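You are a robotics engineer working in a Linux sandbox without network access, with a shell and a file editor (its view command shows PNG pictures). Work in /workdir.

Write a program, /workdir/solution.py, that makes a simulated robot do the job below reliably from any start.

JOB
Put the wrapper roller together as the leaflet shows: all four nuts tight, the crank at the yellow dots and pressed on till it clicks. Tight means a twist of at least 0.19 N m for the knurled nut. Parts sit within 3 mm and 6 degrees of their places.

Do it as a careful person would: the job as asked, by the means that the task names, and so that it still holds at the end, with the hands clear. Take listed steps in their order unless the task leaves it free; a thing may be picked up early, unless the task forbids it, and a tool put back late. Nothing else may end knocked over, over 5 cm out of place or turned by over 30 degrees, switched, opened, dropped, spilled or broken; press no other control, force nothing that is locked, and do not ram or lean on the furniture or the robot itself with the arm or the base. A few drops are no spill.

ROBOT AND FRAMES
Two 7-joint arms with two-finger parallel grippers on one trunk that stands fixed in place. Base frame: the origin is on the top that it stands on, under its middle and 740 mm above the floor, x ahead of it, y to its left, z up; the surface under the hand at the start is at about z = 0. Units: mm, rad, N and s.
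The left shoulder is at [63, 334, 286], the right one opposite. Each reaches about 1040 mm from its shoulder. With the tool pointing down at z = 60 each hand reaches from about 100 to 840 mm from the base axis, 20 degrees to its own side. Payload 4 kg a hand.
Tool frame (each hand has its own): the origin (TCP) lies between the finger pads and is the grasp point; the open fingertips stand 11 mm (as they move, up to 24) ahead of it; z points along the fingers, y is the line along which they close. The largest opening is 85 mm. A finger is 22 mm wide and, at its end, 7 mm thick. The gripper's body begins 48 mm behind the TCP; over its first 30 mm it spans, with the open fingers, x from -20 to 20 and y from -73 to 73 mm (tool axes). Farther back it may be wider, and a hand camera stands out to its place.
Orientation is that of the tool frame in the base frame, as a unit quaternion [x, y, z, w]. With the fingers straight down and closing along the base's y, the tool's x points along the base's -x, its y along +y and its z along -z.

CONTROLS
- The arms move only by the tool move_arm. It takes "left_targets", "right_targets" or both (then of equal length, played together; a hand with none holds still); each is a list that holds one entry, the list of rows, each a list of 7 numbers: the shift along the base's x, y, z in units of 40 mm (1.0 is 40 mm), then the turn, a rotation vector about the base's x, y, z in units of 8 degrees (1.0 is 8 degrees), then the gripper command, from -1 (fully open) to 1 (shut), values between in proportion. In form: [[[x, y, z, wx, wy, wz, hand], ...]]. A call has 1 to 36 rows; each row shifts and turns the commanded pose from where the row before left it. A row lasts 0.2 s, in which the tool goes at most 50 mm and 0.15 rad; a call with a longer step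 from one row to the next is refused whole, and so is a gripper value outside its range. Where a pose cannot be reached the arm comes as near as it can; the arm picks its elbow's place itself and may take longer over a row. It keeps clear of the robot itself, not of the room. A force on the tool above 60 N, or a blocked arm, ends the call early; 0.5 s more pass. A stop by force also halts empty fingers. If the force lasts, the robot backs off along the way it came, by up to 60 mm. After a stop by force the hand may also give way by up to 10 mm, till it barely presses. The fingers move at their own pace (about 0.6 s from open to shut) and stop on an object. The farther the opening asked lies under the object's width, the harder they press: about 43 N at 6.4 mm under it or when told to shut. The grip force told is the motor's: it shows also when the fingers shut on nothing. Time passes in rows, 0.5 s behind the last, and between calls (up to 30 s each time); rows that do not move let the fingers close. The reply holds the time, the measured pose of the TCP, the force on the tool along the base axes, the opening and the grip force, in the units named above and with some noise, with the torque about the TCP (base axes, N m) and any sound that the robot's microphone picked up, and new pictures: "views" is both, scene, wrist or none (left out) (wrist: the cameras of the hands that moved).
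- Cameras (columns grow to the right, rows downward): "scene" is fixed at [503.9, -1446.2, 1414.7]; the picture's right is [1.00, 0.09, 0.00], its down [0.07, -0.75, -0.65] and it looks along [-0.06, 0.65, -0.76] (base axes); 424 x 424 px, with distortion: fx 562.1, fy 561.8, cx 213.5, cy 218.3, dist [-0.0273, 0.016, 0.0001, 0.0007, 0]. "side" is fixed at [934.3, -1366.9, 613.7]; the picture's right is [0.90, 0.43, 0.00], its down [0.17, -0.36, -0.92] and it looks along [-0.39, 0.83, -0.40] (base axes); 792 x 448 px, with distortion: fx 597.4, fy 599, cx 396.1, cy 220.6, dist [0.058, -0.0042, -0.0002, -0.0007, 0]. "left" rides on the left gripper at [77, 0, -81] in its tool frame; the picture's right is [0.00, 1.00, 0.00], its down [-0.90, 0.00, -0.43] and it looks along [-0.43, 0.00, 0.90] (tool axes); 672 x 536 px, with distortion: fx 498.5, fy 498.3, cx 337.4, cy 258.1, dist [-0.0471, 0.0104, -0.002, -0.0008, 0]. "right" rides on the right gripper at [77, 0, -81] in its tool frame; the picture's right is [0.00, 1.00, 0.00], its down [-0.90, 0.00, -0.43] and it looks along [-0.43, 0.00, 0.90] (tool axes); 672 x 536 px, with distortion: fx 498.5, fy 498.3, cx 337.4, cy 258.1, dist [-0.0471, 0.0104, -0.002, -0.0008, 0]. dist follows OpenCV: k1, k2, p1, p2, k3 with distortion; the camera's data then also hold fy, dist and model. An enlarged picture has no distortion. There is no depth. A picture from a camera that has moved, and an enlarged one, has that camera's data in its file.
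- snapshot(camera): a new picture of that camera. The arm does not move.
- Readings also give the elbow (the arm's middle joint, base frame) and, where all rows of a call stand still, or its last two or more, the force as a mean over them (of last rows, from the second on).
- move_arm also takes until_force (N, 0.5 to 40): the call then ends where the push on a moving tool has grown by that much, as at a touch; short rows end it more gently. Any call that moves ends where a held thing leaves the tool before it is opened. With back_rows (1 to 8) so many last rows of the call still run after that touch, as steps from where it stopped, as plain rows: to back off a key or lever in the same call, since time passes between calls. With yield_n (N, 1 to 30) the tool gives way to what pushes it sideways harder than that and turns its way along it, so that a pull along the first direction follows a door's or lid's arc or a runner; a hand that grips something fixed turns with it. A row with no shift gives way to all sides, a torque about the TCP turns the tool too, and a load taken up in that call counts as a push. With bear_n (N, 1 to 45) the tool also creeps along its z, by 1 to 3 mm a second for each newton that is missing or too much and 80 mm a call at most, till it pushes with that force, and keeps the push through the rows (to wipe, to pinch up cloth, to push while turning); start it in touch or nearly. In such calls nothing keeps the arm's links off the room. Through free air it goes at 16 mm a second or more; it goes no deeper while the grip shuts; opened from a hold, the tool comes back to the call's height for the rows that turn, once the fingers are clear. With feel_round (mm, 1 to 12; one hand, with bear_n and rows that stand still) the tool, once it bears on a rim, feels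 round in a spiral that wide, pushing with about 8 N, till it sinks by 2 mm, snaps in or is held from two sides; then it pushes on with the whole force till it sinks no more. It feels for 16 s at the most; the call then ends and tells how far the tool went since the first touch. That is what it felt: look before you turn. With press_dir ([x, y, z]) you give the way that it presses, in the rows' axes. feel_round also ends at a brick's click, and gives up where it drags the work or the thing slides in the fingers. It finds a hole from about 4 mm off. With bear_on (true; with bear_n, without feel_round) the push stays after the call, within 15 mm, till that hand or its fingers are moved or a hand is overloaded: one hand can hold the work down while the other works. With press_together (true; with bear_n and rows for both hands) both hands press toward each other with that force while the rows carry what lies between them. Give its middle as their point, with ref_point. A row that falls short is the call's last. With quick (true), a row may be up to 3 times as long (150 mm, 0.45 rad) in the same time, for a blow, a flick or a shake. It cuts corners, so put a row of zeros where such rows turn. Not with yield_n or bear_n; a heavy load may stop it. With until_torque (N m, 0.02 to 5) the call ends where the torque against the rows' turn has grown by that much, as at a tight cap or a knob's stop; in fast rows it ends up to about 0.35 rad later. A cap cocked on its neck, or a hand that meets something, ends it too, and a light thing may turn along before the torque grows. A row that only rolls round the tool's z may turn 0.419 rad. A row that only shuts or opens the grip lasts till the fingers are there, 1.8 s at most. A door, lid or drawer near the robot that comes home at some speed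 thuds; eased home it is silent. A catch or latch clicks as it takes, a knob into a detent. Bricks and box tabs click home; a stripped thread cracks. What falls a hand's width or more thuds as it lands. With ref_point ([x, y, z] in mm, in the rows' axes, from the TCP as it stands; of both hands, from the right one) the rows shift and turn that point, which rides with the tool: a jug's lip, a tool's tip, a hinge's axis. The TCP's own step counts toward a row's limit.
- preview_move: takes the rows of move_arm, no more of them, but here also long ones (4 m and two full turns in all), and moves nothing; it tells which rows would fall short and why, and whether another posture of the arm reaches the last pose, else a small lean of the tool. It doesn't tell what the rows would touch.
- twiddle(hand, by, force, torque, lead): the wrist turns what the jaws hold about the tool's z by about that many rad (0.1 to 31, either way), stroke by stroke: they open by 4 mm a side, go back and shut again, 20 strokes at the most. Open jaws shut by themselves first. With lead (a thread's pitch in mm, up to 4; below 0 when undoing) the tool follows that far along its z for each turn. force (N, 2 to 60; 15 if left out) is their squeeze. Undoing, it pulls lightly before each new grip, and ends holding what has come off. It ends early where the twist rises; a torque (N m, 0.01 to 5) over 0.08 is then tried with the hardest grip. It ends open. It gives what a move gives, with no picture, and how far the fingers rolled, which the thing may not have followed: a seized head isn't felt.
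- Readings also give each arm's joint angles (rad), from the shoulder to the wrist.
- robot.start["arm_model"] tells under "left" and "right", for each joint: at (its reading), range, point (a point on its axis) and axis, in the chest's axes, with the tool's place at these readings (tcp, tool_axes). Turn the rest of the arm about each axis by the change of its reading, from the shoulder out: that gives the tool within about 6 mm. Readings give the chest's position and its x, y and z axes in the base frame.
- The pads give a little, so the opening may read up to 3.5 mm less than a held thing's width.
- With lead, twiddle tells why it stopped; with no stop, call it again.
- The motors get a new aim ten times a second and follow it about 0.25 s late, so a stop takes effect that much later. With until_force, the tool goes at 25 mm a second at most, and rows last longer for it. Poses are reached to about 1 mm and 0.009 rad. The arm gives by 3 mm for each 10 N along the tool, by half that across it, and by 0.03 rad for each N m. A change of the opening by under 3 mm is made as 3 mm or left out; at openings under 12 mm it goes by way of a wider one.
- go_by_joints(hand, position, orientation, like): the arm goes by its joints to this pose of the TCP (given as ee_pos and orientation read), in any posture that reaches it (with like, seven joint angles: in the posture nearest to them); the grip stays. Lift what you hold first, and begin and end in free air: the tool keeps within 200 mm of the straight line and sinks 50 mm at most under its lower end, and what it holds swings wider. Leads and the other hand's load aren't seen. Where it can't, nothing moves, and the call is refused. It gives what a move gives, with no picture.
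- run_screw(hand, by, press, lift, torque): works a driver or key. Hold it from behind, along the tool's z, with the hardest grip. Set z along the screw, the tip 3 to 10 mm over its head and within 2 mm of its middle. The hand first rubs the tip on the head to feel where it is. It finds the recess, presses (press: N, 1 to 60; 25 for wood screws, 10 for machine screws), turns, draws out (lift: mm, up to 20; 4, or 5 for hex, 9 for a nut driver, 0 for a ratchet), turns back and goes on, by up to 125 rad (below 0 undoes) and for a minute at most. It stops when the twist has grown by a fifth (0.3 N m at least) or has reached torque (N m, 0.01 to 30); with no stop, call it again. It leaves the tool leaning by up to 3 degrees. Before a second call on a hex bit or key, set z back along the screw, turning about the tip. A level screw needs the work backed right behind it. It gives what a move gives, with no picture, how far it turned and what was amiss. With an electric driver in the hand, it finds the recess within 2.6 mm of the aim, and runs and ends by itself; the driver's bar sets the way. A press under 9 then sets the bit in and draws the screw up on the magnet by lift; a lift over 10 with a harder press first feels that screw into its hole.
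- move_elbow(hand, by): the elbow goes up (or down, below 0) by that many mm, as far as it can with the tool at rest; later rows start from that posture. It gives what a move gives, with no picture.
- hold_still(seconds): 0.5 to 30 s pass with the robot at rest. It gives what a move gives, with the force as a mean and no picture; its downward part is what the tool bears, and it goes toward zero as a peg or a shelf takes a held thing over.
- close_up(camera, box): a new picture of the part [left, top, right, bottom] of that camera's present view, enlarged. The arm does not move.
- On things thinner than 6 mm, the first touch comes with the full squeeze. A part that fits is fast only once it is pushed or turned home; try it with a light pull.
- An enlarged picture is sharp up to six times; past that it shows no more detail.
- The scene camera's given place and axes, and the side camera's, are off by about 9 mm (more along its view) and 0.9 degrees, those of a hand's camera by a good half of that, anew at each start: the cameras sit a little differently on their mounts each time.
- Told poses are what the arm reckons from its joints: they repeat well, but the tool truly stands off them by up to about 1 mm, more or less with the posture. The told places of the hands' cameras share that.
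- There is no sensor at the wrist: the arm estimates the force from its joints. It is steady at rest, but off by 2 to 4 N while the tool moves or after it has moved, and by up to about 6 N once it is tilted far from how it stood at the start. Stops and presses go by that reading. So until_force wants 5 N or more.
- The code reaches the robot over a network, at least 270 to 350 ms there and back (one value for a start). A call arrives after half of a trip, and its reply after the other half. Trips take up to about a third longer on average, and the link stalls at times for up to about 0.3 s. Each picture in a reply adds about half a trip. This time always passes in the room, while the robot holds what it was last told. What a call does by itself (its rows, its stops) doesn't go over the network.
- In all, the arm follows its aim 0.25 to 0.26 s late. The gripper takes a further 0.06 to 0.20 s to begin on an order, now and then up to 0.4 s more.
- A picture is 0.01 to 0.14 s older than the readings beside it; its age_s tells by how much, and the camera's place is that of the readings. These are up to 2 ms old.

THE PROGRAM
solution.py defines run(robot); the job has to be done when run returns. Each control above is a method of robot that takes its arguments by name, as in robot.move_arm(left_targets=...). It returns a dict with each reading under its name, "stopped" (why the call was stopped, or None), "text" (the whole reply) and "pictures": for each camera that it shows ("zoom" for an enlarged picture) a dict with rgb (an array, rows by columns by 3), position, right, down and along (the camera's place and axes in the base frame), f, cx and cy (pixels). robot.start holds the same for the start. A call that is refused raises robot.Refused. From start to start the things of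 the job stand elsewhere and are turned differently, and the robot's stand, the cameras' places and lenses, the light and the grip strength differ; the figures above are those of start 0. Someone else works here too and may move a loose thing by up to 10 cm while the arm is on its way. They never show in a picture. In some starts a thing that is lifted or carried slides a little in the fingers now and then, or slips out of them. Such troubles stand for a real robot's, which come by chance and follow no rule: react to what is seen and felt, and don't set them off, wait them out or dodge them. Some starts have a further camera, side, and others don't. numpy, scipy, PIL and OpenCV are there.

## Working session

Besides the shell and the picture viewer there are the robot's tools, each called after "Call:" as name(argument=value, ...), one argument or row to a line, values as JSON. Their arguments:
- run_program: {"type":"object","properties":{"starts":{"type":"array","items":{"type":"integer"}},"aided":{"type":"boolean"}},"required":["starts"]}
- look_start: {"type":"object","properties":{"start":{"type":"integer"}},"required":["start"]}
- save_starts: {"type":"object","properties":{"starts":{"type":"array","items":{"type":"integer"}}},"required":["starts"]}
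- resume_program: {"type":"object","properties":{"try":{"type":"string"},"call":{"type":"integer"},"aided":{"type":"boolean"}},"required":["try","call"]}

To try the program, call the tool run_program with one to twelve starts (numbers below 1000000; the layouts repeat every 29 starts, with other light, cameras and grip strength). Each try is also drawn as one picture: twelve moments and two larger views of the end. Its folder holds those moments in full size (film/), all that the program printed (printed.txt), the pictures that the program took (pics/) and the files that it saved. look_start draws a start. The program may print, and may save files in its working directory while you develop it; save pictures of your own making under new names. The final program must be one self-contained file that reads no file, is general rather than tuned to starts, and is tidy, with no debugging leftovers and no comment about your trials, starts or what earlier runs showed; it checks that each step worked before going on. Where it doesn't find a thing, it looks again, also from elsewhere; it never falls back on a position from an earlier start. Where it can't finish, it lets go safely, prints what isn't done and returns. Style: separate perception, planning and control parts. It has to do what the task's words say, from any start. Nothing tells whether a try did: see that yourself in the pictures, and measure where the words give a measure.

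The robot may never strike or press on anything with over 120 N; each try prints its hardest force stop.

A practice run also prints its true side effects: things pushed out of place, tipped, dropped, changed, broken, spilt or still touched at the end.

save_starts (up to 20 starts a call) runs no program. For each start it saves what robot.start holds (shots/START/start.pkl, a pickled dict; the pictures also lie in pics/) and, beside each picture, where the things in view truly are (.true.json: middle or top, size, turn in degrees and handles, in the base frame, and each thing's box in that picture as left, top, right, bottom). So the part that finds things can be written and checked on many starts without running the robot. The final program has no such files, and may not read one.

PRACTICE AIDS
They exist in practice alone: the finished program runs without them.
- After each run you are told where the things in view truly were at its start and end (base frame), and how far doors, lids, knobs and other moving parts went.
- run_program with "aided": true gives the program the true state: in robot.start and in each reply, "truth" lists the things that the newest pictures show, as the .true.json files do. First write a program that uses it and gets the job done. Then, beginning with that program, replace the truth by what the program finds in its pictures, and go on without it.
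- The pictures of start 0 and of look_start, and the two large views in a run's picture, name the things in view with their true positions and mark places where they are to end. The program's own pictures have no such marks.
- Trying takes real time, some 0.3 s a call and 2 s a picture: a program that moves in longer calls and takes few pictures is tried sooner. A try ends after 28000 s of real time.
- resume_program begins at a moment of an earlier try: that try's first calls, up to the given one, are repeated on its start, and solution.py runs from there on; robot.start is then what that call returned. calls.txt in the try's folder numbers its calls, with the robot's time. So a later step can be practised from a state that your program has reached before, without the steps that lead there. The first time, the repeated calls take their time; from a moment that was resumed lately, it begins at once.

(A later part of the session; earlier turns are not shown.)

```bash
cd /workdir; ls; wc -l src/*.py; cat build.py; cat x_survey.py
```

```text
__pycache__
build.py
dev.py
fix.pkl
lib.py
m1.py
m2.py
m3.py
m4.py
meas.py
mont.py
ms.py
pics
runs
shots
solution.py
src
start0
v
x_survey.py
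  173 src/a_geometry.py
  117 src/b_models.py
  243 src/c_perception.py
  122 src/e_planning.py
   81 src/f_control.py
  736 total
import glob,sys,re
src=''.join(open(f).read() for f in sorted(glob.glob('/workdir/src/*.py')))
open('/workdir/lib.py','w').write(src)
if len(sys.argv)>1:
    open('/workdir/solution.py','w').write(src+('' if sys.argv[1]=='final' else '\n\n'+open(sys.argv[1]).read()))
import pickle,time
np.set_printoptions(precision=2,suppress=True,linewidth=170)
def run(robot):
    left,arm=Arm(robot,'left'),Arm(robot,'right'); K=arm.kinematics
    mount=inverse(arm.tool)@told_camera(robot.start['pictures']['right'])
    left.follow([tool_pose((290,70,430),0), tool_pose((330,20,650),-50*DEG,35*DEG), tool_pose((370,-30,850),-50*DEG,70*DEG)])
    print('left',left.tool[:3,3],left.read('joint angles'),left.read('elbow'),left.read('wrist_force'))
    stand=Body(stand_shape([K.shoulder,left.kinematics.shoulder]),np.eye(4))
    shots=[]; err=np.eye(4); plate=None
    def goto(t):
        if clearance(Body(hand_shape(85),t),[stand])<25 or (t[0,3]+t[1,3])*.707>(200 if plate is None else (plate.centre[0]+plate.centre[1])*.707+190): return False
        for p in K.swings(arm.aim,t):
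            if arm.reaches(p):
                st=arm.follow(p)
                if st: print('stopped',st)
                return True
        ok=arm.repose(t); print('repose',ok)
        return ok
    def shot(tag,box=None):
        arm.rest()
        pic=robot.snapshot(camera='right')['pictures']['right'] if box is None else robot.close_up(camera='right',box=box)['pictures']['zoom']
        shots.append(dict(tag=tag,pic=pic,tool=arm.tool,gap=arm.gap,q=arm.read('joint angles')))
        m=inverse(mount)@inverse(arm.tool)@told_camera(pic)
        print(tag,arm.tool[:3,3],arm.read('joint angles'),'mount',m[:3,3],rotation_between(np.eye(4),m)/DEG)
        return View(pic,err,Body(hand_shape(85),arm.tool))
    def look(tag,P,D,facing=None):
        if facing is None: facing=heading(arm.tool@TOOL_DOWN)
        for t in viewpoints(K,mount,np.array(P,float),D,facing):
            if not stand.hides(place(t@mount,(0,0,0)),np.array([P],float),10)[0] and goto(t): return shot(tag)
        print('no view',P)
    up=arm.aim.copy(); up[2,3]=max(up[2,3],300); arm.follow([up])
    v=look('first',(340,-280,0),470,90*DEG)
    plate=find_plate(v); print('plate',plate.centre,heading(plate.pose)/DEG)
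    vs=[]
    for f,l,D in ((105,-25,330),(135,12,400),(180,-5,340),(225,10,400),(270,-25,330),(330,0,340)):
        t=tool_pose((0,0,0),heading(plate.pose)+f*DEG,l*DEG); t[:3,3]=place(plate.pose,(0,0,45))-place(t@mount,(0,0,D))
        if K.slack(t)>10 and goto(t): vs.append(shot('cal'))
    err,plate=calibrate(vs,plate); print('cal',len(vs),err[:3,3],rotation_between(np.eye(4),err)/DEG,plate.pose[:3,3],heading(plate.pose)/DEG,[round(v.support(plate)[0],2) for v in vs])
    for u,w in ((0,170),(280,200),(330,-20),(260,-180),(0,-190),(-250,-190),(-330,-20),(-280,170)):
        look('survey',place(plate.pose,(u,w,0)),450)
    pickle.dump(dict(shots=shots,err=err,plate=plate.pose,mount=mount,start={k:v for k,v in robot.start.items() if k!='pictures'}),open('survey.pkl','wb'))
```

```bash
cd /workdir; cat src/a_geometry.py src/b_models.py
```

```text
import functools
import itertools
from dataclasses import dataclass, field

import cv2
import numpy as np
from scipy.optimize import least_squares
from scipy.spatial import ConvexHull
from scipy.spatial.transform import Rotation

# ======================================================================================
# GEOMETRY: poses are 4 x 4 matrices, lengths are mm, angles are rad
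# ======================================================================================

X, Y, Z = np.eye(3)
DEG = np.pi / 180


def pose(position=(0, 0, 0), turn=(0, 0, 0)):
    """The pose with this origin and this rotation (a rotation vector or a matrix)."""
    turn = np.asarray(turn, float)
    result = np.eye(4)
    result[:3, :3] = turn if turn.ndim == 2 else cv2.Rodrigues(turn)[0]
    result[:3, 3] = position
    return result


def spin(axis, angle):
    return pose(turn=np.asarray(axis, float) * angle)


def inverse(a):
    return pose(-a[:3, :3].T @ a[:3, 3], a[:3, :3].T)


def place(a, points):
    return np.asarray(points, float) @ a[:3, :3].T + a[:3, 3]


def rotation_between(a, b):
    """The rotation vector, in the base's axes, that turns pose a into pose b."""
    return Rotation.from_matrix(b[:3, :3] @ a[:3, :3].T).as_rotvec()


def heading(a):
    return np.arctan2(a[1, 0], a[0, 0])


def wrap(angle):
    return (angle + np.pi) % (2 * np.pi) - np.pi


def norm(v):
    return np.linalg.norm(v, axis=-1)


def unit(v):
    v = np.asarray(v, float)
    return v / np.maximum(norm(v), 1e-12)[..., None]


def nudged(a, step, about):
    """Pose a, turned by step[3:] about a point and shifted by step[:3]."""
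    return pose(about + step[:3], step[3:]) @ pose(-about) @ a


def across(axis):
    """Two unit vectors at right angles to an axis and to each other."""
    first = unit(np.cross(axis, Z if abs(axis[2]) < 0.9 else Y))
    return first, np.cross(axis, first)


def circle(centre, axis, radius, count):
    """Points on a circle, and its direction at each."""
    first, second = across(axis)
    angle = np.arange(count)[:, None] * 2 * np.pi / count
    return (centre + radius * (np.cos(angle) * first + np.sin(angle) * second),
            np.cos(angle) * second - np.sin(angle) * first)


def box(xs, ys, zs):
    return np.array(list(itertools.product(xs, ys, zs)), float)


def prism(xs, profile):
    """A convex (y, z) profile drawn out along x."""
    return np.array([(x, y, z) for x in xs for y, z in profile], float)


def mirrored(corners, axis):
    return [corners, corners * (1 - 2 * axis)]


class Shape:
    """A rigid thing made of convex blocks and cylinders, with the edges that a camera may see.

    A cylinder is (one end, the other end, radius); a ring is a drawn circle (centre, axis, radius).
    """

    def __init__(self, blocks=(), cylinders=(), rings=(), pitch=1.5):
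        self.cylinders = [(np.array(a, float), np.array(b, float), r) for a, b, r in cylinders]
        self.pitch = pitch
        self.pieces = list(blocks) + [
            np.vstack([circle(end, unit(b - a), r, 16)[0] for end in (a, b)]) for a, b, r in self.cylinders]
        faces = [np.unique(ConvexHull(piece).equations.round(6), axis=0) for piece in self.pieces]
        self.planes = np.tile([0, 0, 0, -1.0], (len(faces), max(map(len, faces)), 1))
        for planes, face in zip(self.planes, faces):
            planes[:len(face)] = face
        self.corners = np.vstack(self.pieces)
        self.centre = (self.corners.min(0) + self.corners.max(0)) / 2
        self.radius = norm(self.corners - self.centre).max()
        lines = [line for piece, face in zip(blocks, faces) for line in self._creases(piece, face)]
        lines += [circle(np.array(c, float), axis, r, max(12, int(2 * np.pi * r / pitch))) for c, axis, r in rings]
        self.points = np.vstack([p for p, _ in lines] + [np.zeros((0, 3))])
        self.directions = np.vstack([d for _, d in lines] + [np.zeros((0, 3))])

    def _samples(self, a, b):
        count = max(1, int(norm(b - a) / self.pitch))
        share = (np.arange(count)[:, None] + 0.5) / count
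        return a + share * (b - a), np.tile(unit(b - a), (count, 1))

    def _creases(self, piece, face):
        """Samples of a block's edges, without those that lie flat against another block."""
        touching = np.abs(piece @ face[:, :3].T + face[:, 3]) < 1e-3
        for i, j in itertools.combinations(range(len(piece)), 2):
            if np.sum(touching[i] & touching[j]) >= 2:
                points, directions = self._samples(piece[i], piece[j])
                probes = circle(np.zeros(3), directions[0], 0.1, 25)[0]
                filled = (self.distance((points[:, None] + probes).reshape(-1, 3)) < 0).reshape(-1, 25).sum(1)
                keep = (np.abs(filled - 12.5) > 1.2) & (filled < 23)
                yield points[keep], directions[keep]

    def skin(self):
        """Points spread over the surface, for tests of clearance."""
        spacing, layers = min(2.5 * self.pitch, 14), []
        for piece in self.pieces:
            for a, b, c in piece[ConvexHull(piece).simplices]:
                count = int(max(norm(b - a), norm(c - a), norm(c - b)) / spacing) + 1
                i, j = np.array([(i, j) for i in range(count + 1) for j in range(count + 1 - i)]).T[..., None] / count
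                layers.append(a + i * (b - a) + j * (c - a))
        points = np.vstack([self.corners] + layers)
        return points[np.unique(np.round(points / (0.7 * spacing)), axis=0, return_index=True)[1]]

    def distance(self, points):
        """A lower bound of how far points lie outside; below 0 inside."""
        heights = points @ self.planes[..., :3].reshape(-1, 3).T + self.planes[..., 3].ravel()
        return heights.reshape(len(points), *self.planes.shape[:2]).max(2).min(1)

    def hides(self, eye, points, margin=-0.15):
        """Which points the shape, grown by a margin, hides from an eye."""
        normals = self.planes[..., :3]
        height = normals @ eye + self.planes[..., 3] - margin * norm(normals)
        rate = (points - eye) @ normals.reshape(-1, 3).T
        rate = np.where(np.abs(rate) < 1e-9, 1e-9, rate).reshape(len(points), *height.shape)
        crossing = -height / rate
        enter = np.where(rate < 0, crossing, 0).max(2)
        leave = np.where(rate > 0, crossing, 1).min(2)
        return (enter < np.minimum(leave, 1)).any(1)

    def edges(self, eye):
        """The edge samples that an eye sees, with the flanks of the cylinders: (points, directions)."""
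        lines = [(self.points, self.directions)]
        for a, b, radius in self.cylinders:
            axis = unit(b - a)
            toward = eye - a - axis * ((eye - a) @ axis)
            cosine = radius / max(norm(toward), 1.01 * radius)
            for side in (-1, 1):
                out = radius * (cosine * unit(toward) + side * np.sqrt(1 - cosine ** 2) * np.cross(axis, unit(toward)))
                lines.append(self._samples(a + out, b + out))
        points, directions = np.vstack([p for p, _ in lines]), np.vstack([d for _, d in lines])
        seen = ~self.hides(eye, points)
        return points[seen], directions[seen]


# ======================================================================================
# MODELS: the parts, the plate and the robot
# A part's x runs along the rollers and its z up when it is in its place. The plate's
# x points to the yellow dots, and its origin lies on the table under its middle.
# ======================================================================================

PLATE_TOP = 12.0
FRAME_X, ROD_Y, ROD_TOP = 85.0, 30.0, 130.0
PEG_X, PEG_Y, PEG_TOP = 40.0, 55.0, 26.0
DOTS = np.array([(85.2, -62.2, PLATE_TOP), (85.2, 62.2, PLATE_TOP)])
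FRAME_HEIGHT, SLOT_FLOOR = 88.4, 22.0
BLOCK_HEIGHT, BLOCK_AXIS = 33.0, 25.6
BAR_HEIGHT, NUT_HEIGHT = 12.0, 14.0
RAMP_LOW, RAMP_HIGH = 35.0, 58.0
SHAFT_END, CRANK_THROW = 120.0, 44.0
CRADLE_AXIS, CRADLE_PITCH = 29.0, 70.0


def plate_shape():
    rods = [(x, y) for x in (-FRAME_X, FRAME_X) for y in (-ROD_Y, ROD_Y)]
    pegs = [(x, y) for x in (-PEG_X, PEG_X) for y in (-PEG_Y, PEG_Y)]
    return Shape([box((-102.9, 102.9), (-79.6, 79.6), (0, PLATE_TOP))],
                 [((*p, PLATE_TOP), (*p, ROD_TOP - 1), 2.9) for p in rods]
                 + [((*p, PLATE_TOP), (*p, PEG_TOP - 1), 3.5) for p in pegs],
                 [(dot, Z, 8.0) for dot in DOTS] + [((*p, PEG_TOP), Z, 2.75) for p in pegs]
                 + [((*p, ROD_TOP), Z, 1.95) for p in rods], pitch=2.5)


def frame_shape():
    post = prism((-9, 9), [(12.5, 0), (41, 0), (41, FRAME_HEIGHT), (14.5, FRAME_HEIGHT), (12.5, FRAME_HEIGHT - 3)])
    return Shape(mirrored(post, Y) + [box((-9, 9), (-12.5, 12.5), (0, SLOT_FLOOR))],
                 rings=[((0, y, FRAME_HEIGHT), Z, 4.0) for y in (-ROD_Y, ROD_Y)])


def block_shape():
    cheek = prism((-13, 13), [(5.4, 0), (12, 0), (12, BLOCK_HEIGHT), (7.4, BLOCK_HEIGHT), (5.4, BLOCK_HEIGHT - 3)])
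    flanges = [f for pair in mirrored(box((9.75, 13), (12, 16.5), (0, BLOCK_HEIGHT)), Y) for f in mirrored(pair, X)]
    return Shape(mirrored(cheek, Y) + flanges + [box((-13, 13), (-5.4, 5.4), (0, BLOCK_AXIS - 5))], pitch=1.2)


def bar_shape():
    return Shape([box((-9, 9), (-41, 41), (0, BAR_HEIGHT))],
                 rings=[((0, y, BAR_HEIGHT), Z, 4.0) for y in (-ROD_Y, ROD_Y)])


def nut_shape():
    return Shape(cylinders=[((0, 0, 0.2), (0, 0, NUT_HEIGHT - 0.2), 12.8)],
                 rings=[((0, 0, z), Z, r) for z in (0, NUT_HEIGHT) for r in (12.5, 4.15)], pitch=0.8)


def ramp_shape():
    return Shape([prism((-66, 66), [(-20, 0), (20, 0), (20, RAMP_HIGH), (-20, RAMP_LOW)])], pitch=2)


def roller_shape(end):
    """A roller about its axis; its gear is at -x."""
    return Shape(cylinders=[(-69 * X, 69 * X, 16), (-100 * X, (end - 1) * X, 5), (-109 * X, -100 * X, 16.5)],
                 rings=[(x * X, X, r) for x, r in ((-69.3, 16), (69.3, 16), (end, 4), (-100, 16.5), (-109, 16.5))])


def crank_shape():
    """The crank as it hangs, about the mouth of its hub."""
    low = -CRANK_THROW * Z
    return Shape([box((17, 22), (-9, 9), (-CRANK_THROW, 0))],
                 [(0 * X, 22 * X, 10), (low + 17 * X, low + 22 * X, 10), (low + 24 * X, low + 60.5 * X, 10)],
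                 [(0 * X, X, 10), (0 * X, X, 5.5), (22 * X, X, 10), (low + 17 * X, X, 10), (low + 24 * X, X, 10),
                  (low + 60.5 * X, X, 10), (low + 62.5 * X, X, 8)], pitch=1.2)


def cradle_shape():
    """The rollers' cradle, about the table point midway between them."""
    half = CRADLE_PITCH / 2
    walls = [box((79.5, 91), (-half - 24.5, half + 24.5), (8, CRADLE_AXIS - 5))]
    walls += [box((79.5, 91), ys, (CRADLE_AXIS - 5, 32))
              for ys in ((-half - 24.5, -half - 6.2), (6.2 - half, half - 6.2), (half + 6.2, half + 24.5))]
    return Shape([box((-100, 100), (-half - 24.5, half + 24.5), (0, 8))] + [w for p in walls for w in mirrored(p, X)],
                 pitch=2.5)


PLATE, CRADLE = plate_shape(), cradle_shape()
SHAPES = {"frame": frame_shape(), "block": block_shape(), "bar": bar_shape(), "nut": nut_shape(),
          "ramp": ramp_shape(), "drive roller": roller_shape(SHAFT_END), "pressure roller": roller_shape(100),
          "crank": crank_shape()}

TOOL_DOWN = pose(turn=np.diag([-1.0, 1, -1]))
FULL_OPENING = 85.0


def tip_reach(opening):
    """How far the fingertips stand ahead of the TCP."""
    return np.sqrt(57.5 ** 2 - (opening / 2 - 5.7) ** 2) - 33.0


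@functools.cache
def hand_shape(opening):
    """The gripper, its camera and the wrist in the tool frame, at an opening in whole mm."""
    face, tip = opening / 2, tip_reach(opening)
    knuckle = 62 + 11 * np.sqrt(opening / FULL_OPENING)
    finger = [box((-11, 11), (face, face + 7.5), (tip - 38, tip)),
              box((-11, 11), (face + 7.5, face + 13.5), (tip - 40, tip - 5)),
              prism((-19.5, 19.5), [(face + 1.5, tip - 41), (face + 13, tip - 39), (20, -80), (7, -78)]),
              prism((-13.5, 13.5), [(face + 13, tip - 38), (face + 28, tip - 44), (face + 32, tip - 51),
                                    (knuckle, -73), (knuckle, -92), (30, -92)])]
    body = [box((-20, 20), (-22, 22), (-80, -50)), box((-26, 26), (-44, 44), (-120, -75)),
            box((35, 97), (-14, 14), (-125, -76)), box((-60, -35), (-16, 16), (-122, -78)),
            box((25, 74), (-49, 49), (-170, -132))]
    return Shape([piece for part in finger for piece in mirrored(part, Y)] + body,
                 [(-92 * Z, -145 * Z, 39), (-145 * Z, -355 * Z, 48)], pitch=12)


def stand_shape(shoulders):
    """The robot's fixed parts: the post in its middle and the arms' columns."""
    return Shape([box((-108, 70), (-30, 30), (80, 122))],
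                 [((0, 0, 0), (0, 0, 85), 53), ((-4, 0, 110), (-200, 0, 820), 23)]
                 + [((x, y, 0), (x, y, z + 50), 50) for x, y, z in shoulders], pitch=12)
```

```bash
cd /workdir; cat src/c_perception.py src/e_planning.py src/f_control.py
```

```text
# ======================================================================================
# PERCEPTION: models fitted to the edges in the hand camera's pictures
# ======================================================================================

@dataclass(eq=False)
class Body:
    """A shape at a pose in the base frame."""
    shape: Shape
    pose: np.ndarray
    kind: str = ""

    @property
    def centre(self):
        return place(self.pose, self.shape.centre)

    @property
    def corners(self):
        return place(self.pose, self.shape.corners)

    @property
    def skin(self):
        return place(self.pose, self.shape.skin)

    def at(self, new_pose):
        return Body(self.shape, new_pose, self.kind)

    def hides(self, eye, points, margin=-0.15):
        back = inverse(self.pose)
        return self.shape.hides(place(back, eye), place(back, points), margin)

    def distance(self, points):
        return self.shape.distance(place(inverse(self.pose), points))


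def told_camera(picture):
    u, _, vt = np.linalg.svd(np.array([picture["right"], picture["down"], picture["along"]], float).T)
    return pose(picture["position"], u @ vt)


class View:
    """A picture, where it was taken from, and the hand that stood before the lens."""

    def __init__(self, picture, mount_error, hand):
        self.rgb = np.asarray(picture["rgb"])
        self.size = np.array(self.rgb.shape[1::-1])
        self.told = told_camera(picture)
        self.mount_error = mount_error
        self.hand = hand
        self.focal = np.array([picture["f"], picture.get("fy") or picture["f"]])
        self.middle = np.array([picture["cx"], picture["cy"]])
        self.bend = np.zeros(5) if picture.get("dist") is None else np.asarray(picture["dist"], float)

    @property
    def camera(self):
        return self.told @ self.mount_error

    @property
    def eye(self):
        return self.camera[:3, 3]

    def scale(self, point):
        """Pixels for each mm at a point."""
        return self.focal[0] / max((point - self.eye) @ self.camera[:3, 2], 20)

    def project(self, points):
        local = place(inverse(self.camera), points)
        x, y = np.clip(local[..., :2] / np.maximum(local[..., 2:], 1), -1.5, 1.5).T
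        k1, k2, p1, p2, k3 = self.bend
        r = x * x + y * y
        gain = 1 + r * (k1 + r * (k2 + r * k3))
        bent = [x * gain + 2 * p1 * x * y + p2 * (r + 2 * x * x), y * gain + p1 * (r + 2 * y * y) + 2 * p2 * x * y]
        return np.array(bent).T * self.focal + self.middle

    def cast(self, pixels, height):
        """Where the rays through pixels meet a level plane."""
        flat = (np.asarray(pixels, float).reshape(-1, 1, 2) - self.middle) / self.focal
        flat = cv2.undistortPoints(flat, np.eye(3), self.bend).reshape(-1, 2)
        rays = np.c_[flat, np.ones(len(flat))] @ self.camera[:3, :3].T
        return self.eye + rays * ((height - self.eye[2]) / np.minimum(rays[:, 2], -0.05))[:, None]

    def contains(self, pixels, border=3):
        return ((pixels >= border) & (pixels < self.size - border)).all(-1)

    def shows(self, points, blockers=()):
        """Which points lie in the picture with nothing known before them."""
        seen = self.contains(self.project(points))
        for body, margin in [(self.hand, 0.8)] + [(body, -0.15) for body in blockers]:
            if seen.any():
                seen[seen] = ~body.hides(self.eye, points[seen], margin)
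        return seen

    def silhouette(self, body):
        mask = np.zeros(self.rgb.shape[:2], np.uint8)
        for piece in body.shape.pieces:
            points = place(body.pose, piece)
            if ((points - self.eye) @ self.camera[:3, 2]).min() > 10:
                cv2.fillConvexPoly(mask, cv2.convexHull(np.round(self.project(points)).astype(np.int32)), 1)
        return mask > 0

    def smooth(self):
        return cv2.GaussianBlur(self.rgb.astype(np.float32), (0, 0), 0.8)

    def slopes(self):
        return [cv2.Sobel(self.smooth, cv2.CV_32F, dx, 1 - dx, scale=1 / 8) for dx in (1, 0)]

    def grain(self):
        """The slope that the picture's noise alone gives."""
        return max(0.5, float(np.median(norm(self.slopes[0][::3, ::3]))))

    def trace(self, body, blockers=()):
        """The body's edge samples in sight: points, their pixels and the edges' normals in the picture."""
        points, directions = body.shape.edges(place(inverse(body.pose), self.eye))
        points, directions = place(body.pose, points), directions @ body.pose[:3, :3].T
        seen = self.shows(points, blockers) & (norm(np.cross(directions, unit(points - self.eye))) > 0.2)
        points, directions = points[seen], directions[seen]
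        pixels = self.project(points)
        along = unit(self.project(points + 0.1 * directions) - pixels)
        return points, pixels, along[:, ::-1] * (-1, 1)

    def nearest_edges(self, pixels, normals, reach):
        """For each sample, the offset along its normal to the likeliest edge, and a weight from 0 to 1."""
        steps = np.arange(-np.ceil(reach) - 1, np.ceil(reach) + 2)
        along = normals[:, ::-1] * (1, -1)
        line = pixels[:, None] + steps[:, None] * normals[:, None]
        gx, gy = [sum(cv2.remap(slope, (line + k * along[:, None]).astype(np.float32), None, cv2.INTER_LINEAR)
                      for k in (-1.5, 0, 1.5)) / 3 for slope in self.slopes]
        nx, ny = normals.T[..., None, None]
        strength = norm(gx * nx + gy * ny)
        aligned = np.maximum(strength - 1.5 * norm(gy * nx - gx * ny), 0)
        before, here, after = strength[:, :-2], strength[:, 1:-1], strength[:, 2:]
        peaks = aligned[:, 1:-1] * ((here >= before) & (here >= after))
        best = (np.sqrt(peaks) * np.exp(-0.5 * (steps[1:-1] / (0.6 * reach + 0.5)) ** 2)).argmax(1)
        a, b, c, peak = (table[np.arange(len(best)), best] for table in (before, here, after, peaks))
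        offsets = steps[1:-1][best] + np.clip(0.5 * (a - c) / np.minimum(a - 2 * b + c, -1e-6), -1, 1)
        return offsets, np.clip((peak / self.grain - 1) / 5, 0, 1)

    def pulls(self, body, reach, blockers=()):
        """How the picture pulls on each edge sample: points, pixels per mm of shift, offsets, weights."""
        points, pixels, normals = self.trace(body, blockers)
        if not len(points):
            return points, points, np.zeros(0), np.zeros(0)
        offsets, weights = self.nearest_edges(pixels, normals, reach)
        gains = np.array([((self.project(points + 0.01 * axis) - pixels) * normals).sum(1) / 0.01 for axis in (X, Y, Z)])
        return points, gains.T, offsets, weights

    def support(self, body, blockers=()):
        """The share of the body's edges in sight that the picture bears out, and their number."""
        slack = max(1.3, 0.45 * self.scale(body.centre))
        _, _, offsets, weights = self.pulls(body, slack + 1, blockers)
        return float(np.sum(weights * (np.abs(offsets) < slack)) / max(len(weights), 1)), len(weights)


ON_TABLE = np.array([20, 20, 1e-3, 1e-5, 1e-5, 0.5])


def refine(views, body, leeway=ON_TABLE, reach=3.0, blockers=(), axes=np.eye(3), rounds=6):
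    """Fit a body to the edges in some views.

    leeway tells how far it may plausibly shift along and turn about the given axes; reach (mm) how far
    the edges are sought at first.
    """
    about, total = body.centre, np.zeros(6)
    to_base = np.kron(np.eye(2), axes)
    for share in np.linspace(0, 1, rounds):
        matrix = np.diag(8.0 / leeway ** 2)
        vector = -matrix @ total
        for view in views:
            pixels = max(reach * view.scale(about), 2.0) ** (1 - share) * 2.0 ** share
            points, gains, offsets, weights = view.pulls(body, pixels, blockers)
            rows = np.c_[gains, np.cross(points - about, gains)] @ to_base
            weights = weights / (1 + (offsets / (0.4 * pixels)) ** 2)
            matrix += rows.T @ (rows * weights[:, None])
            vector += rows.T @ (offsets * weights)
        step = np.linalg.solve(matrix, vector)
        total += step
        body = body.at(nudged(body.pose, to_base @ step, about))
    return body


def find_dots(view):
    """Pixels of the flat yellow spots that are as large and as round as the plate's dots."""
    r, g, b = view.smooth.transpose(2, 0, 1) + 1
    mask = ((g - b) / r > 0.25) & (g / r > 0.62) & (g / r < 1.05) & (g > 70)
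    count, labels, stats, _ = cv2.connectedComponentsWithStats(mask.astype(np.uint8))
    dots = []
    for index in np.flatnonzero((stats[:, 4] > 60) & (stats[:, 4] < 6000)):
        pixels = np.argwhere(labels == index)[:, ::-1]
        spread = 2 * np.sqrt(np.linalg.eigvalsh(np.cov(view.cast(pixels, PLATE_TOP)[:, :2].T)))
        if np.abs(spread - 8).max() < 1.3:
            dots.append(pixels.mean(0))
    return dots


def find_plate(view, blockers=()):
    """The plate, from its two dots and its edges, or None."""
    spots = [view.cast(dot, PLATE_TOP)[0] for dot in find_dots(view)]
    found = []
    for first, second in itertools.permutations(spots, 2):
        if abs(norm(second - first) - norm(DOTS[1] - DOTS[0])) < 9:
            turn = spin(Z, np.arctan2(*(second - first)[1::-1]) - np.pi / 2)
            guess = Body(PLATE, pose((first + second) / 2 - place(turn, DOTS.mean(0))) @ turn, "plate")
            loose = refine([view], guess, np.array([20, 20, 10, 0.02, 0.02, 0.5]), 5, blockers, rounds=8)
            found.append((view.support(loose, blockers)[0], len(found), guess))
    return max(found)[2] if found and max(found)[0] > 0.3 else None


def calibrate(views, plate):
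    """How the camera truly sits on its mount, and the plate, from views of the plate from many sides."""
    leeway = np.array([6, 6, 6, 0.012, 0.012, 0.012, 30, 30, 0.3, 0.2])

    def apply(values):
        for view in views:
            view.mount_error = pose(values[:3], values[3:6])
        return plate.at(pose(values[6:9]) @ plate.pose @ spin(Z, values[9]))

    sightings = [(view, dot) for view in views for dot in find_dots(view)]

    def dot_errors(values):
        dots = place(apply(values).pose, DOTS)
        errors = [min(view.project(dots) - dot, key=norm) for view, dot in sightings]
        return np.concatenate(errors + [values / leeway])

    values = least_squares(dot_errors, np.zeros(10), x_scale=leeway, loss="soft_l1").x
    for reach in (6, 5, 4, 3, 2.5, 2, 2):
        body = apply(values)
        matrix = np.diag(8.0 / leeway ** 2)
        vector = -matrix @ values
        for view in views:
            points, gains, offsets, weights = view.pulls(body, reach)
            axes = view.camera[:3, :3]
            rows = np.c_[-gains @ axes, -np.cross(points - view.eye, gains) @ axes,
                         gains, np.cross(points - body.pose[:3, 3], gains)[:, 2]]
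            weights = weights / (1 + (offsets / (0.4 * reach)) ** 2)
            matrix += rows.T @ (rows * weights[:, None])
            vector += rows.T @ (offsets * weights)
        values = values + np.linalg.solve(matrix, vector)
    plate = apply(values)
    return views[0].mount_error, plate


# ======================================================================================
# PLANNING: what the arm can reach, and along which way
# ======================================================================================

def tool_pose(position, facing, lean=0.0):
    """The tool with its camera facing a compass direction; a lean above 0 points the fingers that way too."""
    return pose(position) @ spin(Z, facing) @ spin(Y, -lean) @ TOOL_DOWN


class Kinematics:
    """One arm's joints, from the model that the robot tells."""

    def __init__(self, start, side):
        model = start["arm_model"][side]
        chest = pose(start["chest position"], np.array(start["chest axes"], float).T)
        self.at, self.limits = np.array(model["at"]), np.array(model["range"])
        self.points = place(chest, model["point"])
        self.axes = unit(np.array(model["axis"]) @ chest[:3, :3].T)
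        self.tool = chest @ pose(model["tcp"], Rotation.from_matrix(np.array(model["tool_axes"]).T).as_matrix())
        self.shoulder = np.r_[self.points[0, :2], self.points[1, 2]]
        self.upper_arm, self.forearm = norm(self.points[3] - self.points[1]), norm(self.points[5] - self.points[3])
        self.hand_length = norm(self.tool[:3, 3] - self.points[5])
        self.spans = [np.sqrt(self.upper_arm ** 2 + self.forearm ** 2 + 2 * self.upper_arm * self.forearm * np.cos(bend))
                      for bend in self.limits[3, ::-1]]

    def wrist(self, tool):
        return tool[:3, 3] - self.hand_length * tool[:3, 2]

    def slack(self, tool):
        """How far the wrist is from the nearest and the farthest that it can be from the shoulder."""
        span = norm(self.wrist(tool) - self.shoulder)
        return min(span - self.spans[0], self.spans[1] - span)

    def forward(self, joints):
        """The tool's pose, and each joint's point and axis."""
        carried, points, axes = np.eye(4), [], []
        for point, axis, turn in zip(self.points, self.axes, joints - self.at):
            points.append(place(carried, point))
            axes.append(carried[:3, :3] @ axis)
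            turned = spin(axis, turn)
            turned[:3, 3] = point - turned[:3, :3] @ point
            carried = carried @ turned
        return carried @ self.tool, np.array(points), np.array(axes)

    def solve(self, tool, seed, margin=0.04):
        """Joint angles near a seed that reach a pose, or None."""
        joints = np.array(seed, float)
        for _ in range(60):
            now, points, axes = self.forward(joints)
            error = np.r_[tool[:3, 3] - now[:3, 3], 300 * rotation_between(now, tool)]
            if norm(error) < 1:
                return joints
            jacobian = np.c_[np.cross(axes, now[:3, 3] - points), 300 * axes].T
            step = jacobian.T @ np.linalg.solve(jacobian @ jacobian.T + 100 * np.eye(6), error)
            joints = np.clip(joints + step * min(1, 0.4 / np.abs(step).max()), *(self.limits + (margin, -margin)).T)
        return None

    def posture(self, tool):
        """A posture for a pose with the elbow up and the joints far from their ends, or None."""
        if self.slack(tool) < 0:
            return None
        bearing = np.arctan2(*(self.wrist(tool) - self.shoulder)[1::-1]) * np.sign(self.axes[0, 2])
        found = [self.solve(tool, [bearing, 0.6, 0, 1.5, roll, 1.0, twist])
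                 for roll, twist in ((0, 0), (0, -2), (0, 2), (-1.3, 0), (1.3, 0))]
        found = [joints for joints in found if joints is not None]
        return min(found, key=lambda joints: norm(joints[[2, 2, 4, 6]])) if found else None

    def polar(self, tool):
        """A pose as seen from the shoulder: bearing, radius, height, lean (two numbers) and twist."""
        x, y, z = tool[:3, 3] - self.shoulder * (1, 1, 0)
        local = spin(Z, -np.arctan2(y, x)) @ tool @ TOOL_DOWN
        lean = unit(np.cross(Z, local[:3, 2])) * np.arccos(np.clip(local[2, 2], -1, 1))
        twist = heading(pose(turn=-lean) @ local) % (2 * np.pi)
        return np.array([np.arctan2(y, x), np.hypot(x, y), z, lean[0], lean[1], twist])

    def from_polar(self, values):
        bearing, radius, z, lean_x, lean_y, twist = values
        return (pose(self.shoulder * (1, 1, 0)) @ spin(Z, bearing) @ pose((radius, 0, z), (lean_x, lean_y, 0))
                @ spin(Z, twist) @ TOOL_DOWN)

    def strain(self, tool):
        """From 0 to 1, how near the last joint comes to its end, which lies where the camera faces outward."""
        return float(np.clip(1 - abs(wrap(self.polar(tool)[5])) / (50 * DEG), 0, 1))

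    def swings(self, start, goal):
        """Ways from pose to pose round the shoulder; the first keeps the last joint off its end."""
        a, b = self.polar(start), self.polar(goal)
        other = b - np.r_[np.zeros(5), 2 * np.pi * np.sign(b[5] - a[5])]
        for end in (b, other):
            count = int(np.ceil(max(np.abs((end - a) / (0.2, 100, 100, 0.3, 0.3, 0.6)).max(), 1)))
            yield [self.from_polar(a + (end - a) * k / count) for k in range(1, count + 1)]


def between(a, b, share):
    return pose(a[:3, 3] + share * (b[:3, 3] - a[:3, 3]), share * rotation_between(a, b)) @ pose(turn=a[:3, :3])


def clearance(mover, bodies):
    """The least distance from a body to some others, as far as it is under 40 mm."""
    least = 40.0
    for body in bodies:
        if mover.distance(body.centre[None])[0] < body.shape.radius + least:
            points = body.skin
            points = points[norm(points - mover.centre) < mover.shape.radius + least]
            if len(points):
                least = min(least, mover.distance(points).min())
    return least


def viewpoints(kinematics, mount, target, distance, facing=None):
    """Reachable tool poses that aim the camera at a point, the most upright and unstrained first."""
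    found = []
    for way, lean, stretch in itertools.product(np.arange(0, 360, 15) * DEG, np.array([-20, -10, 0, 12, 24]) * DEG,
                                                (1, 0.8)):
        tool = tool_pose((0, 0, 0), way, lean)
        tool[:3, 3] = target - place(tool @ mount, (0, 0, distance * stretch))
        if kinematics.slack(tool) > 20 and kinematics.strain(tool) < 0.4:
            cost = abs(lean + 10 * DEG) + 3 * (1 - stretch) + kinematics.strain(tool)
            found.append((cost + (0 if facing is None else 0.4 * abs(wrap(way - facing))), len(found), tool))
    return [tool for _, _, tool in sorted(found)]


# ======================================================================================
# CONTROL: moving one arm and its gripper
# ======================================================================================

class Setback(Exception):
    """A step did not work out; it may be tried again."""


class Arm:
    """One arm: what it last read, where it was told to be, and its moves."""

    def __init__(self, robot, side):
        self.robot, self.side = robot, side
        self.reading = robot.start
        self.kinematics = Kinematics(robot.start, side)
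        self.aim = self.tool
        self.command = -1.0

    def read(self, name):
        return np.array(self.reading[f"{self.side}_{name}"], float)

    @property
    def tool(self):
        return pose(self.read("ee_pos"), Rotation.from_quat(self.read("orientation")).as_matrix())

    @property
    def gap(self):
        return float(self.read("finger_gap"))

    def _rows(self, path, stride=np.inf, turn=np.inf):
        rows = []
        for a, b in zip([self.aim] + path, path):
            shift, rotation = b[:3, 3] - a[:3, 3], rotation_between(a, b)
            count = int(max(1, np.ceil(norm(shift) / stride), np.ceil(norm(rotation) / turn)))
            rows += [[*(shift / count / 40).tolist(), *(rotation / count / (8 * DEG)).tolist(), self.command]] * count
        return rows

    def _play(self, rows, **options):
        self.reading = self.robot.move_arm(**{f"{self.side}_targets": [rows]}, **options)
        return self.reading["stopped"]

    def reaches(self, path):
        """Whether the robot says that it can follow a path from where it is."""
        try:
            reply = self.robot.preview_move(**{f"{self.side}_targets": [self._rows(path)]})
        except self.robot.Refused:
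            return False
        return "fall short" not in reply["text"]

    def follow(self, path, stride=44.0, **options):
        """Go through some poses; gives the reason if it was stopped."""
        rows, stopped = self._rows(path, stride, 0.14), None
        for first in range(0, len(rows), 36):
            stopped = stopped or self._play(rows[first:first + 36], **options)
        self.aim = path[-1]
        if stopped or norm(self.tool[:3, 3] - self.aim[:3, 3]) > 5:
            self.rest()
            self.aim = self.tool
        return stopped

    def rest(self, seconds=0.5):
        self.reading = self.robot.hold_still(seconds=seconds)

    def open_to(self, opening):
        self.command = float(np.clip(1 - 2 * opening / FULL_OPENING, -1, 1))
        self._play([[0.0] * 6 + [self.command]])

    def repose(self, goal):
        """Go to a pose by the joints, into a good posture for it."""
        joints = self.kinematics.posture(goal)
        if joints is None:
            return False
        try:
            self.reading = self.robot.go_by_joints(hand=self.side, position=goal[:3, 3].tolist(), like=joints.tolist(),
                                                   orientation=Rotation.from_matrix(goal[:3, :3]).as_quat().tolist())
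        except self.robot.Refused:
            return False
        self.aim = self.tool
        return not self.reading["stopped"]
```

```bash
cd /workdir; ls runs runs/009_start10 runs/009_start10/pics runs/009_start25/pics; cat runs/009_start10/printed.txt | head -30; cat runs/009_start10/calls.txt | cut -c1-300; cat runs/009_start25/calls.txt | cut -c1-300; cat mont.py
```

```text
runs:
003_start6
004_start6
005_start10
006_start10
007_start10
008_start10
009_start10
009_start25

runs/009_start10:
calls.txt
film
film.png
pics
printed.txt
solution.py

runs/009_start10/pics:
000_left.json
000_left.png
000_right.json
000_right.png
000_scene.json
000_scene.png
000_side.json
000_side.png
009_right.json
009_right.png

runs/009_start25/pics:
000_left.json
000_left.png
000_right.json
000_right.png
000_scene.json
000_scene.png
000_side.json
000_side.png
008_right.json
008_right.png
left [370.1 -52.4 265.3] [ 0.35  0.65 -0.98  1.37  0.54  1.39  1.82] [296.9 252.  624.9] [-0.3  0.5  0.5]
first [ 339.1 -344.1  358.8] [ 0.17 -0.07  0.03  1.77  0.18  1.47 -1.73] mount [ 0.72  0.43 -0.04] [ 0.05 -0.02  0.04]
Traceback (most recent call last):
  File "solution.py", line 771, in run
    plate=find_plate(v); print('plate',plate.centre,heading(plate.pose)/DEG)
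                                       ^^^^^^^^^^^^
AttributeError: 'NoneType' object has no attribute 'centre'
1 2.8 s move_arm
2 4.2 s hold_still
3 5.2 s move_arm
4 5.7 s preview_move
5 9.0 s move_arm
6 10.4 s hold_still
7 10.8 s snapshot
1 6.5 s move_arm
2 7.6 s move_arm
3 8.1 s preview_move
4 11.4 s move_arm
5 12.8 s hold_still
6 13.2 s snapshot
import sys, cv2, numpy as np
def mont(files, out, cols=3, scale=1.0, crop=None, labels=None):
    ims=[]
    for i,f in enumerate(files):
        im=cv2.imread(f) if isinstance(f,str) else f
        if crop: im=im[crop[1]:crop[3],crop[0]:crop[2]]
        im=cv2.resize(im,None,fx=scale,fy=scale,interpolation=cv2.INTER_CUBIC if scale>1 else cv2.INTER_AREA)
        lab=labels[i] if labels else (f[-28:] if isinstance(f,str) else '')
        cv2.putText(im,lab,(3,14),0,0.45,(0,255,255),1)
        ims.append(im)
    h=max(i.shape[0] for i in ims); w=max(i.shape[1] for i in ims)
    rows=(len(ims)+cols-1)//cols
    M=np.zeros((rows*h,cols*w,3),np.uint8)
    for i,im in enumerate(ims):
        M[i//cols*h:i//cols*h+im.shape[0], i%cols*w:i%cols*w+im.shape[1]]=im
    cv2.imwrite(out,M)
if __name__=='__main__':
    mont(sys.argv[4:],sys.argv[1],int(sys.argv[2]),float(sys.argv[3]))
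```

```bash
cd /workdir; python3 mont.py v/a.png 2 1 runs/009_start10/pics/009_right.png runs/009_start25/pics/008_right.png; cat runs/009_start10/pics/009_right.json
```

```text
{"position": [338.9, -405.5, 453.0], "right": [-1.0, -0.0023, 0.0007], "down": [-0.002, 0.9641, 0.2656], "along": [-0.0012, 0.2656, -0.9641], "f": 498.5, "cx": 337.4, "cy": 258.1, "fy": 498.3, "dist": [-0.0471, 0.0104, -0.002, -0.0008, 0], "model": "radial", "age_s": 0.04}
```

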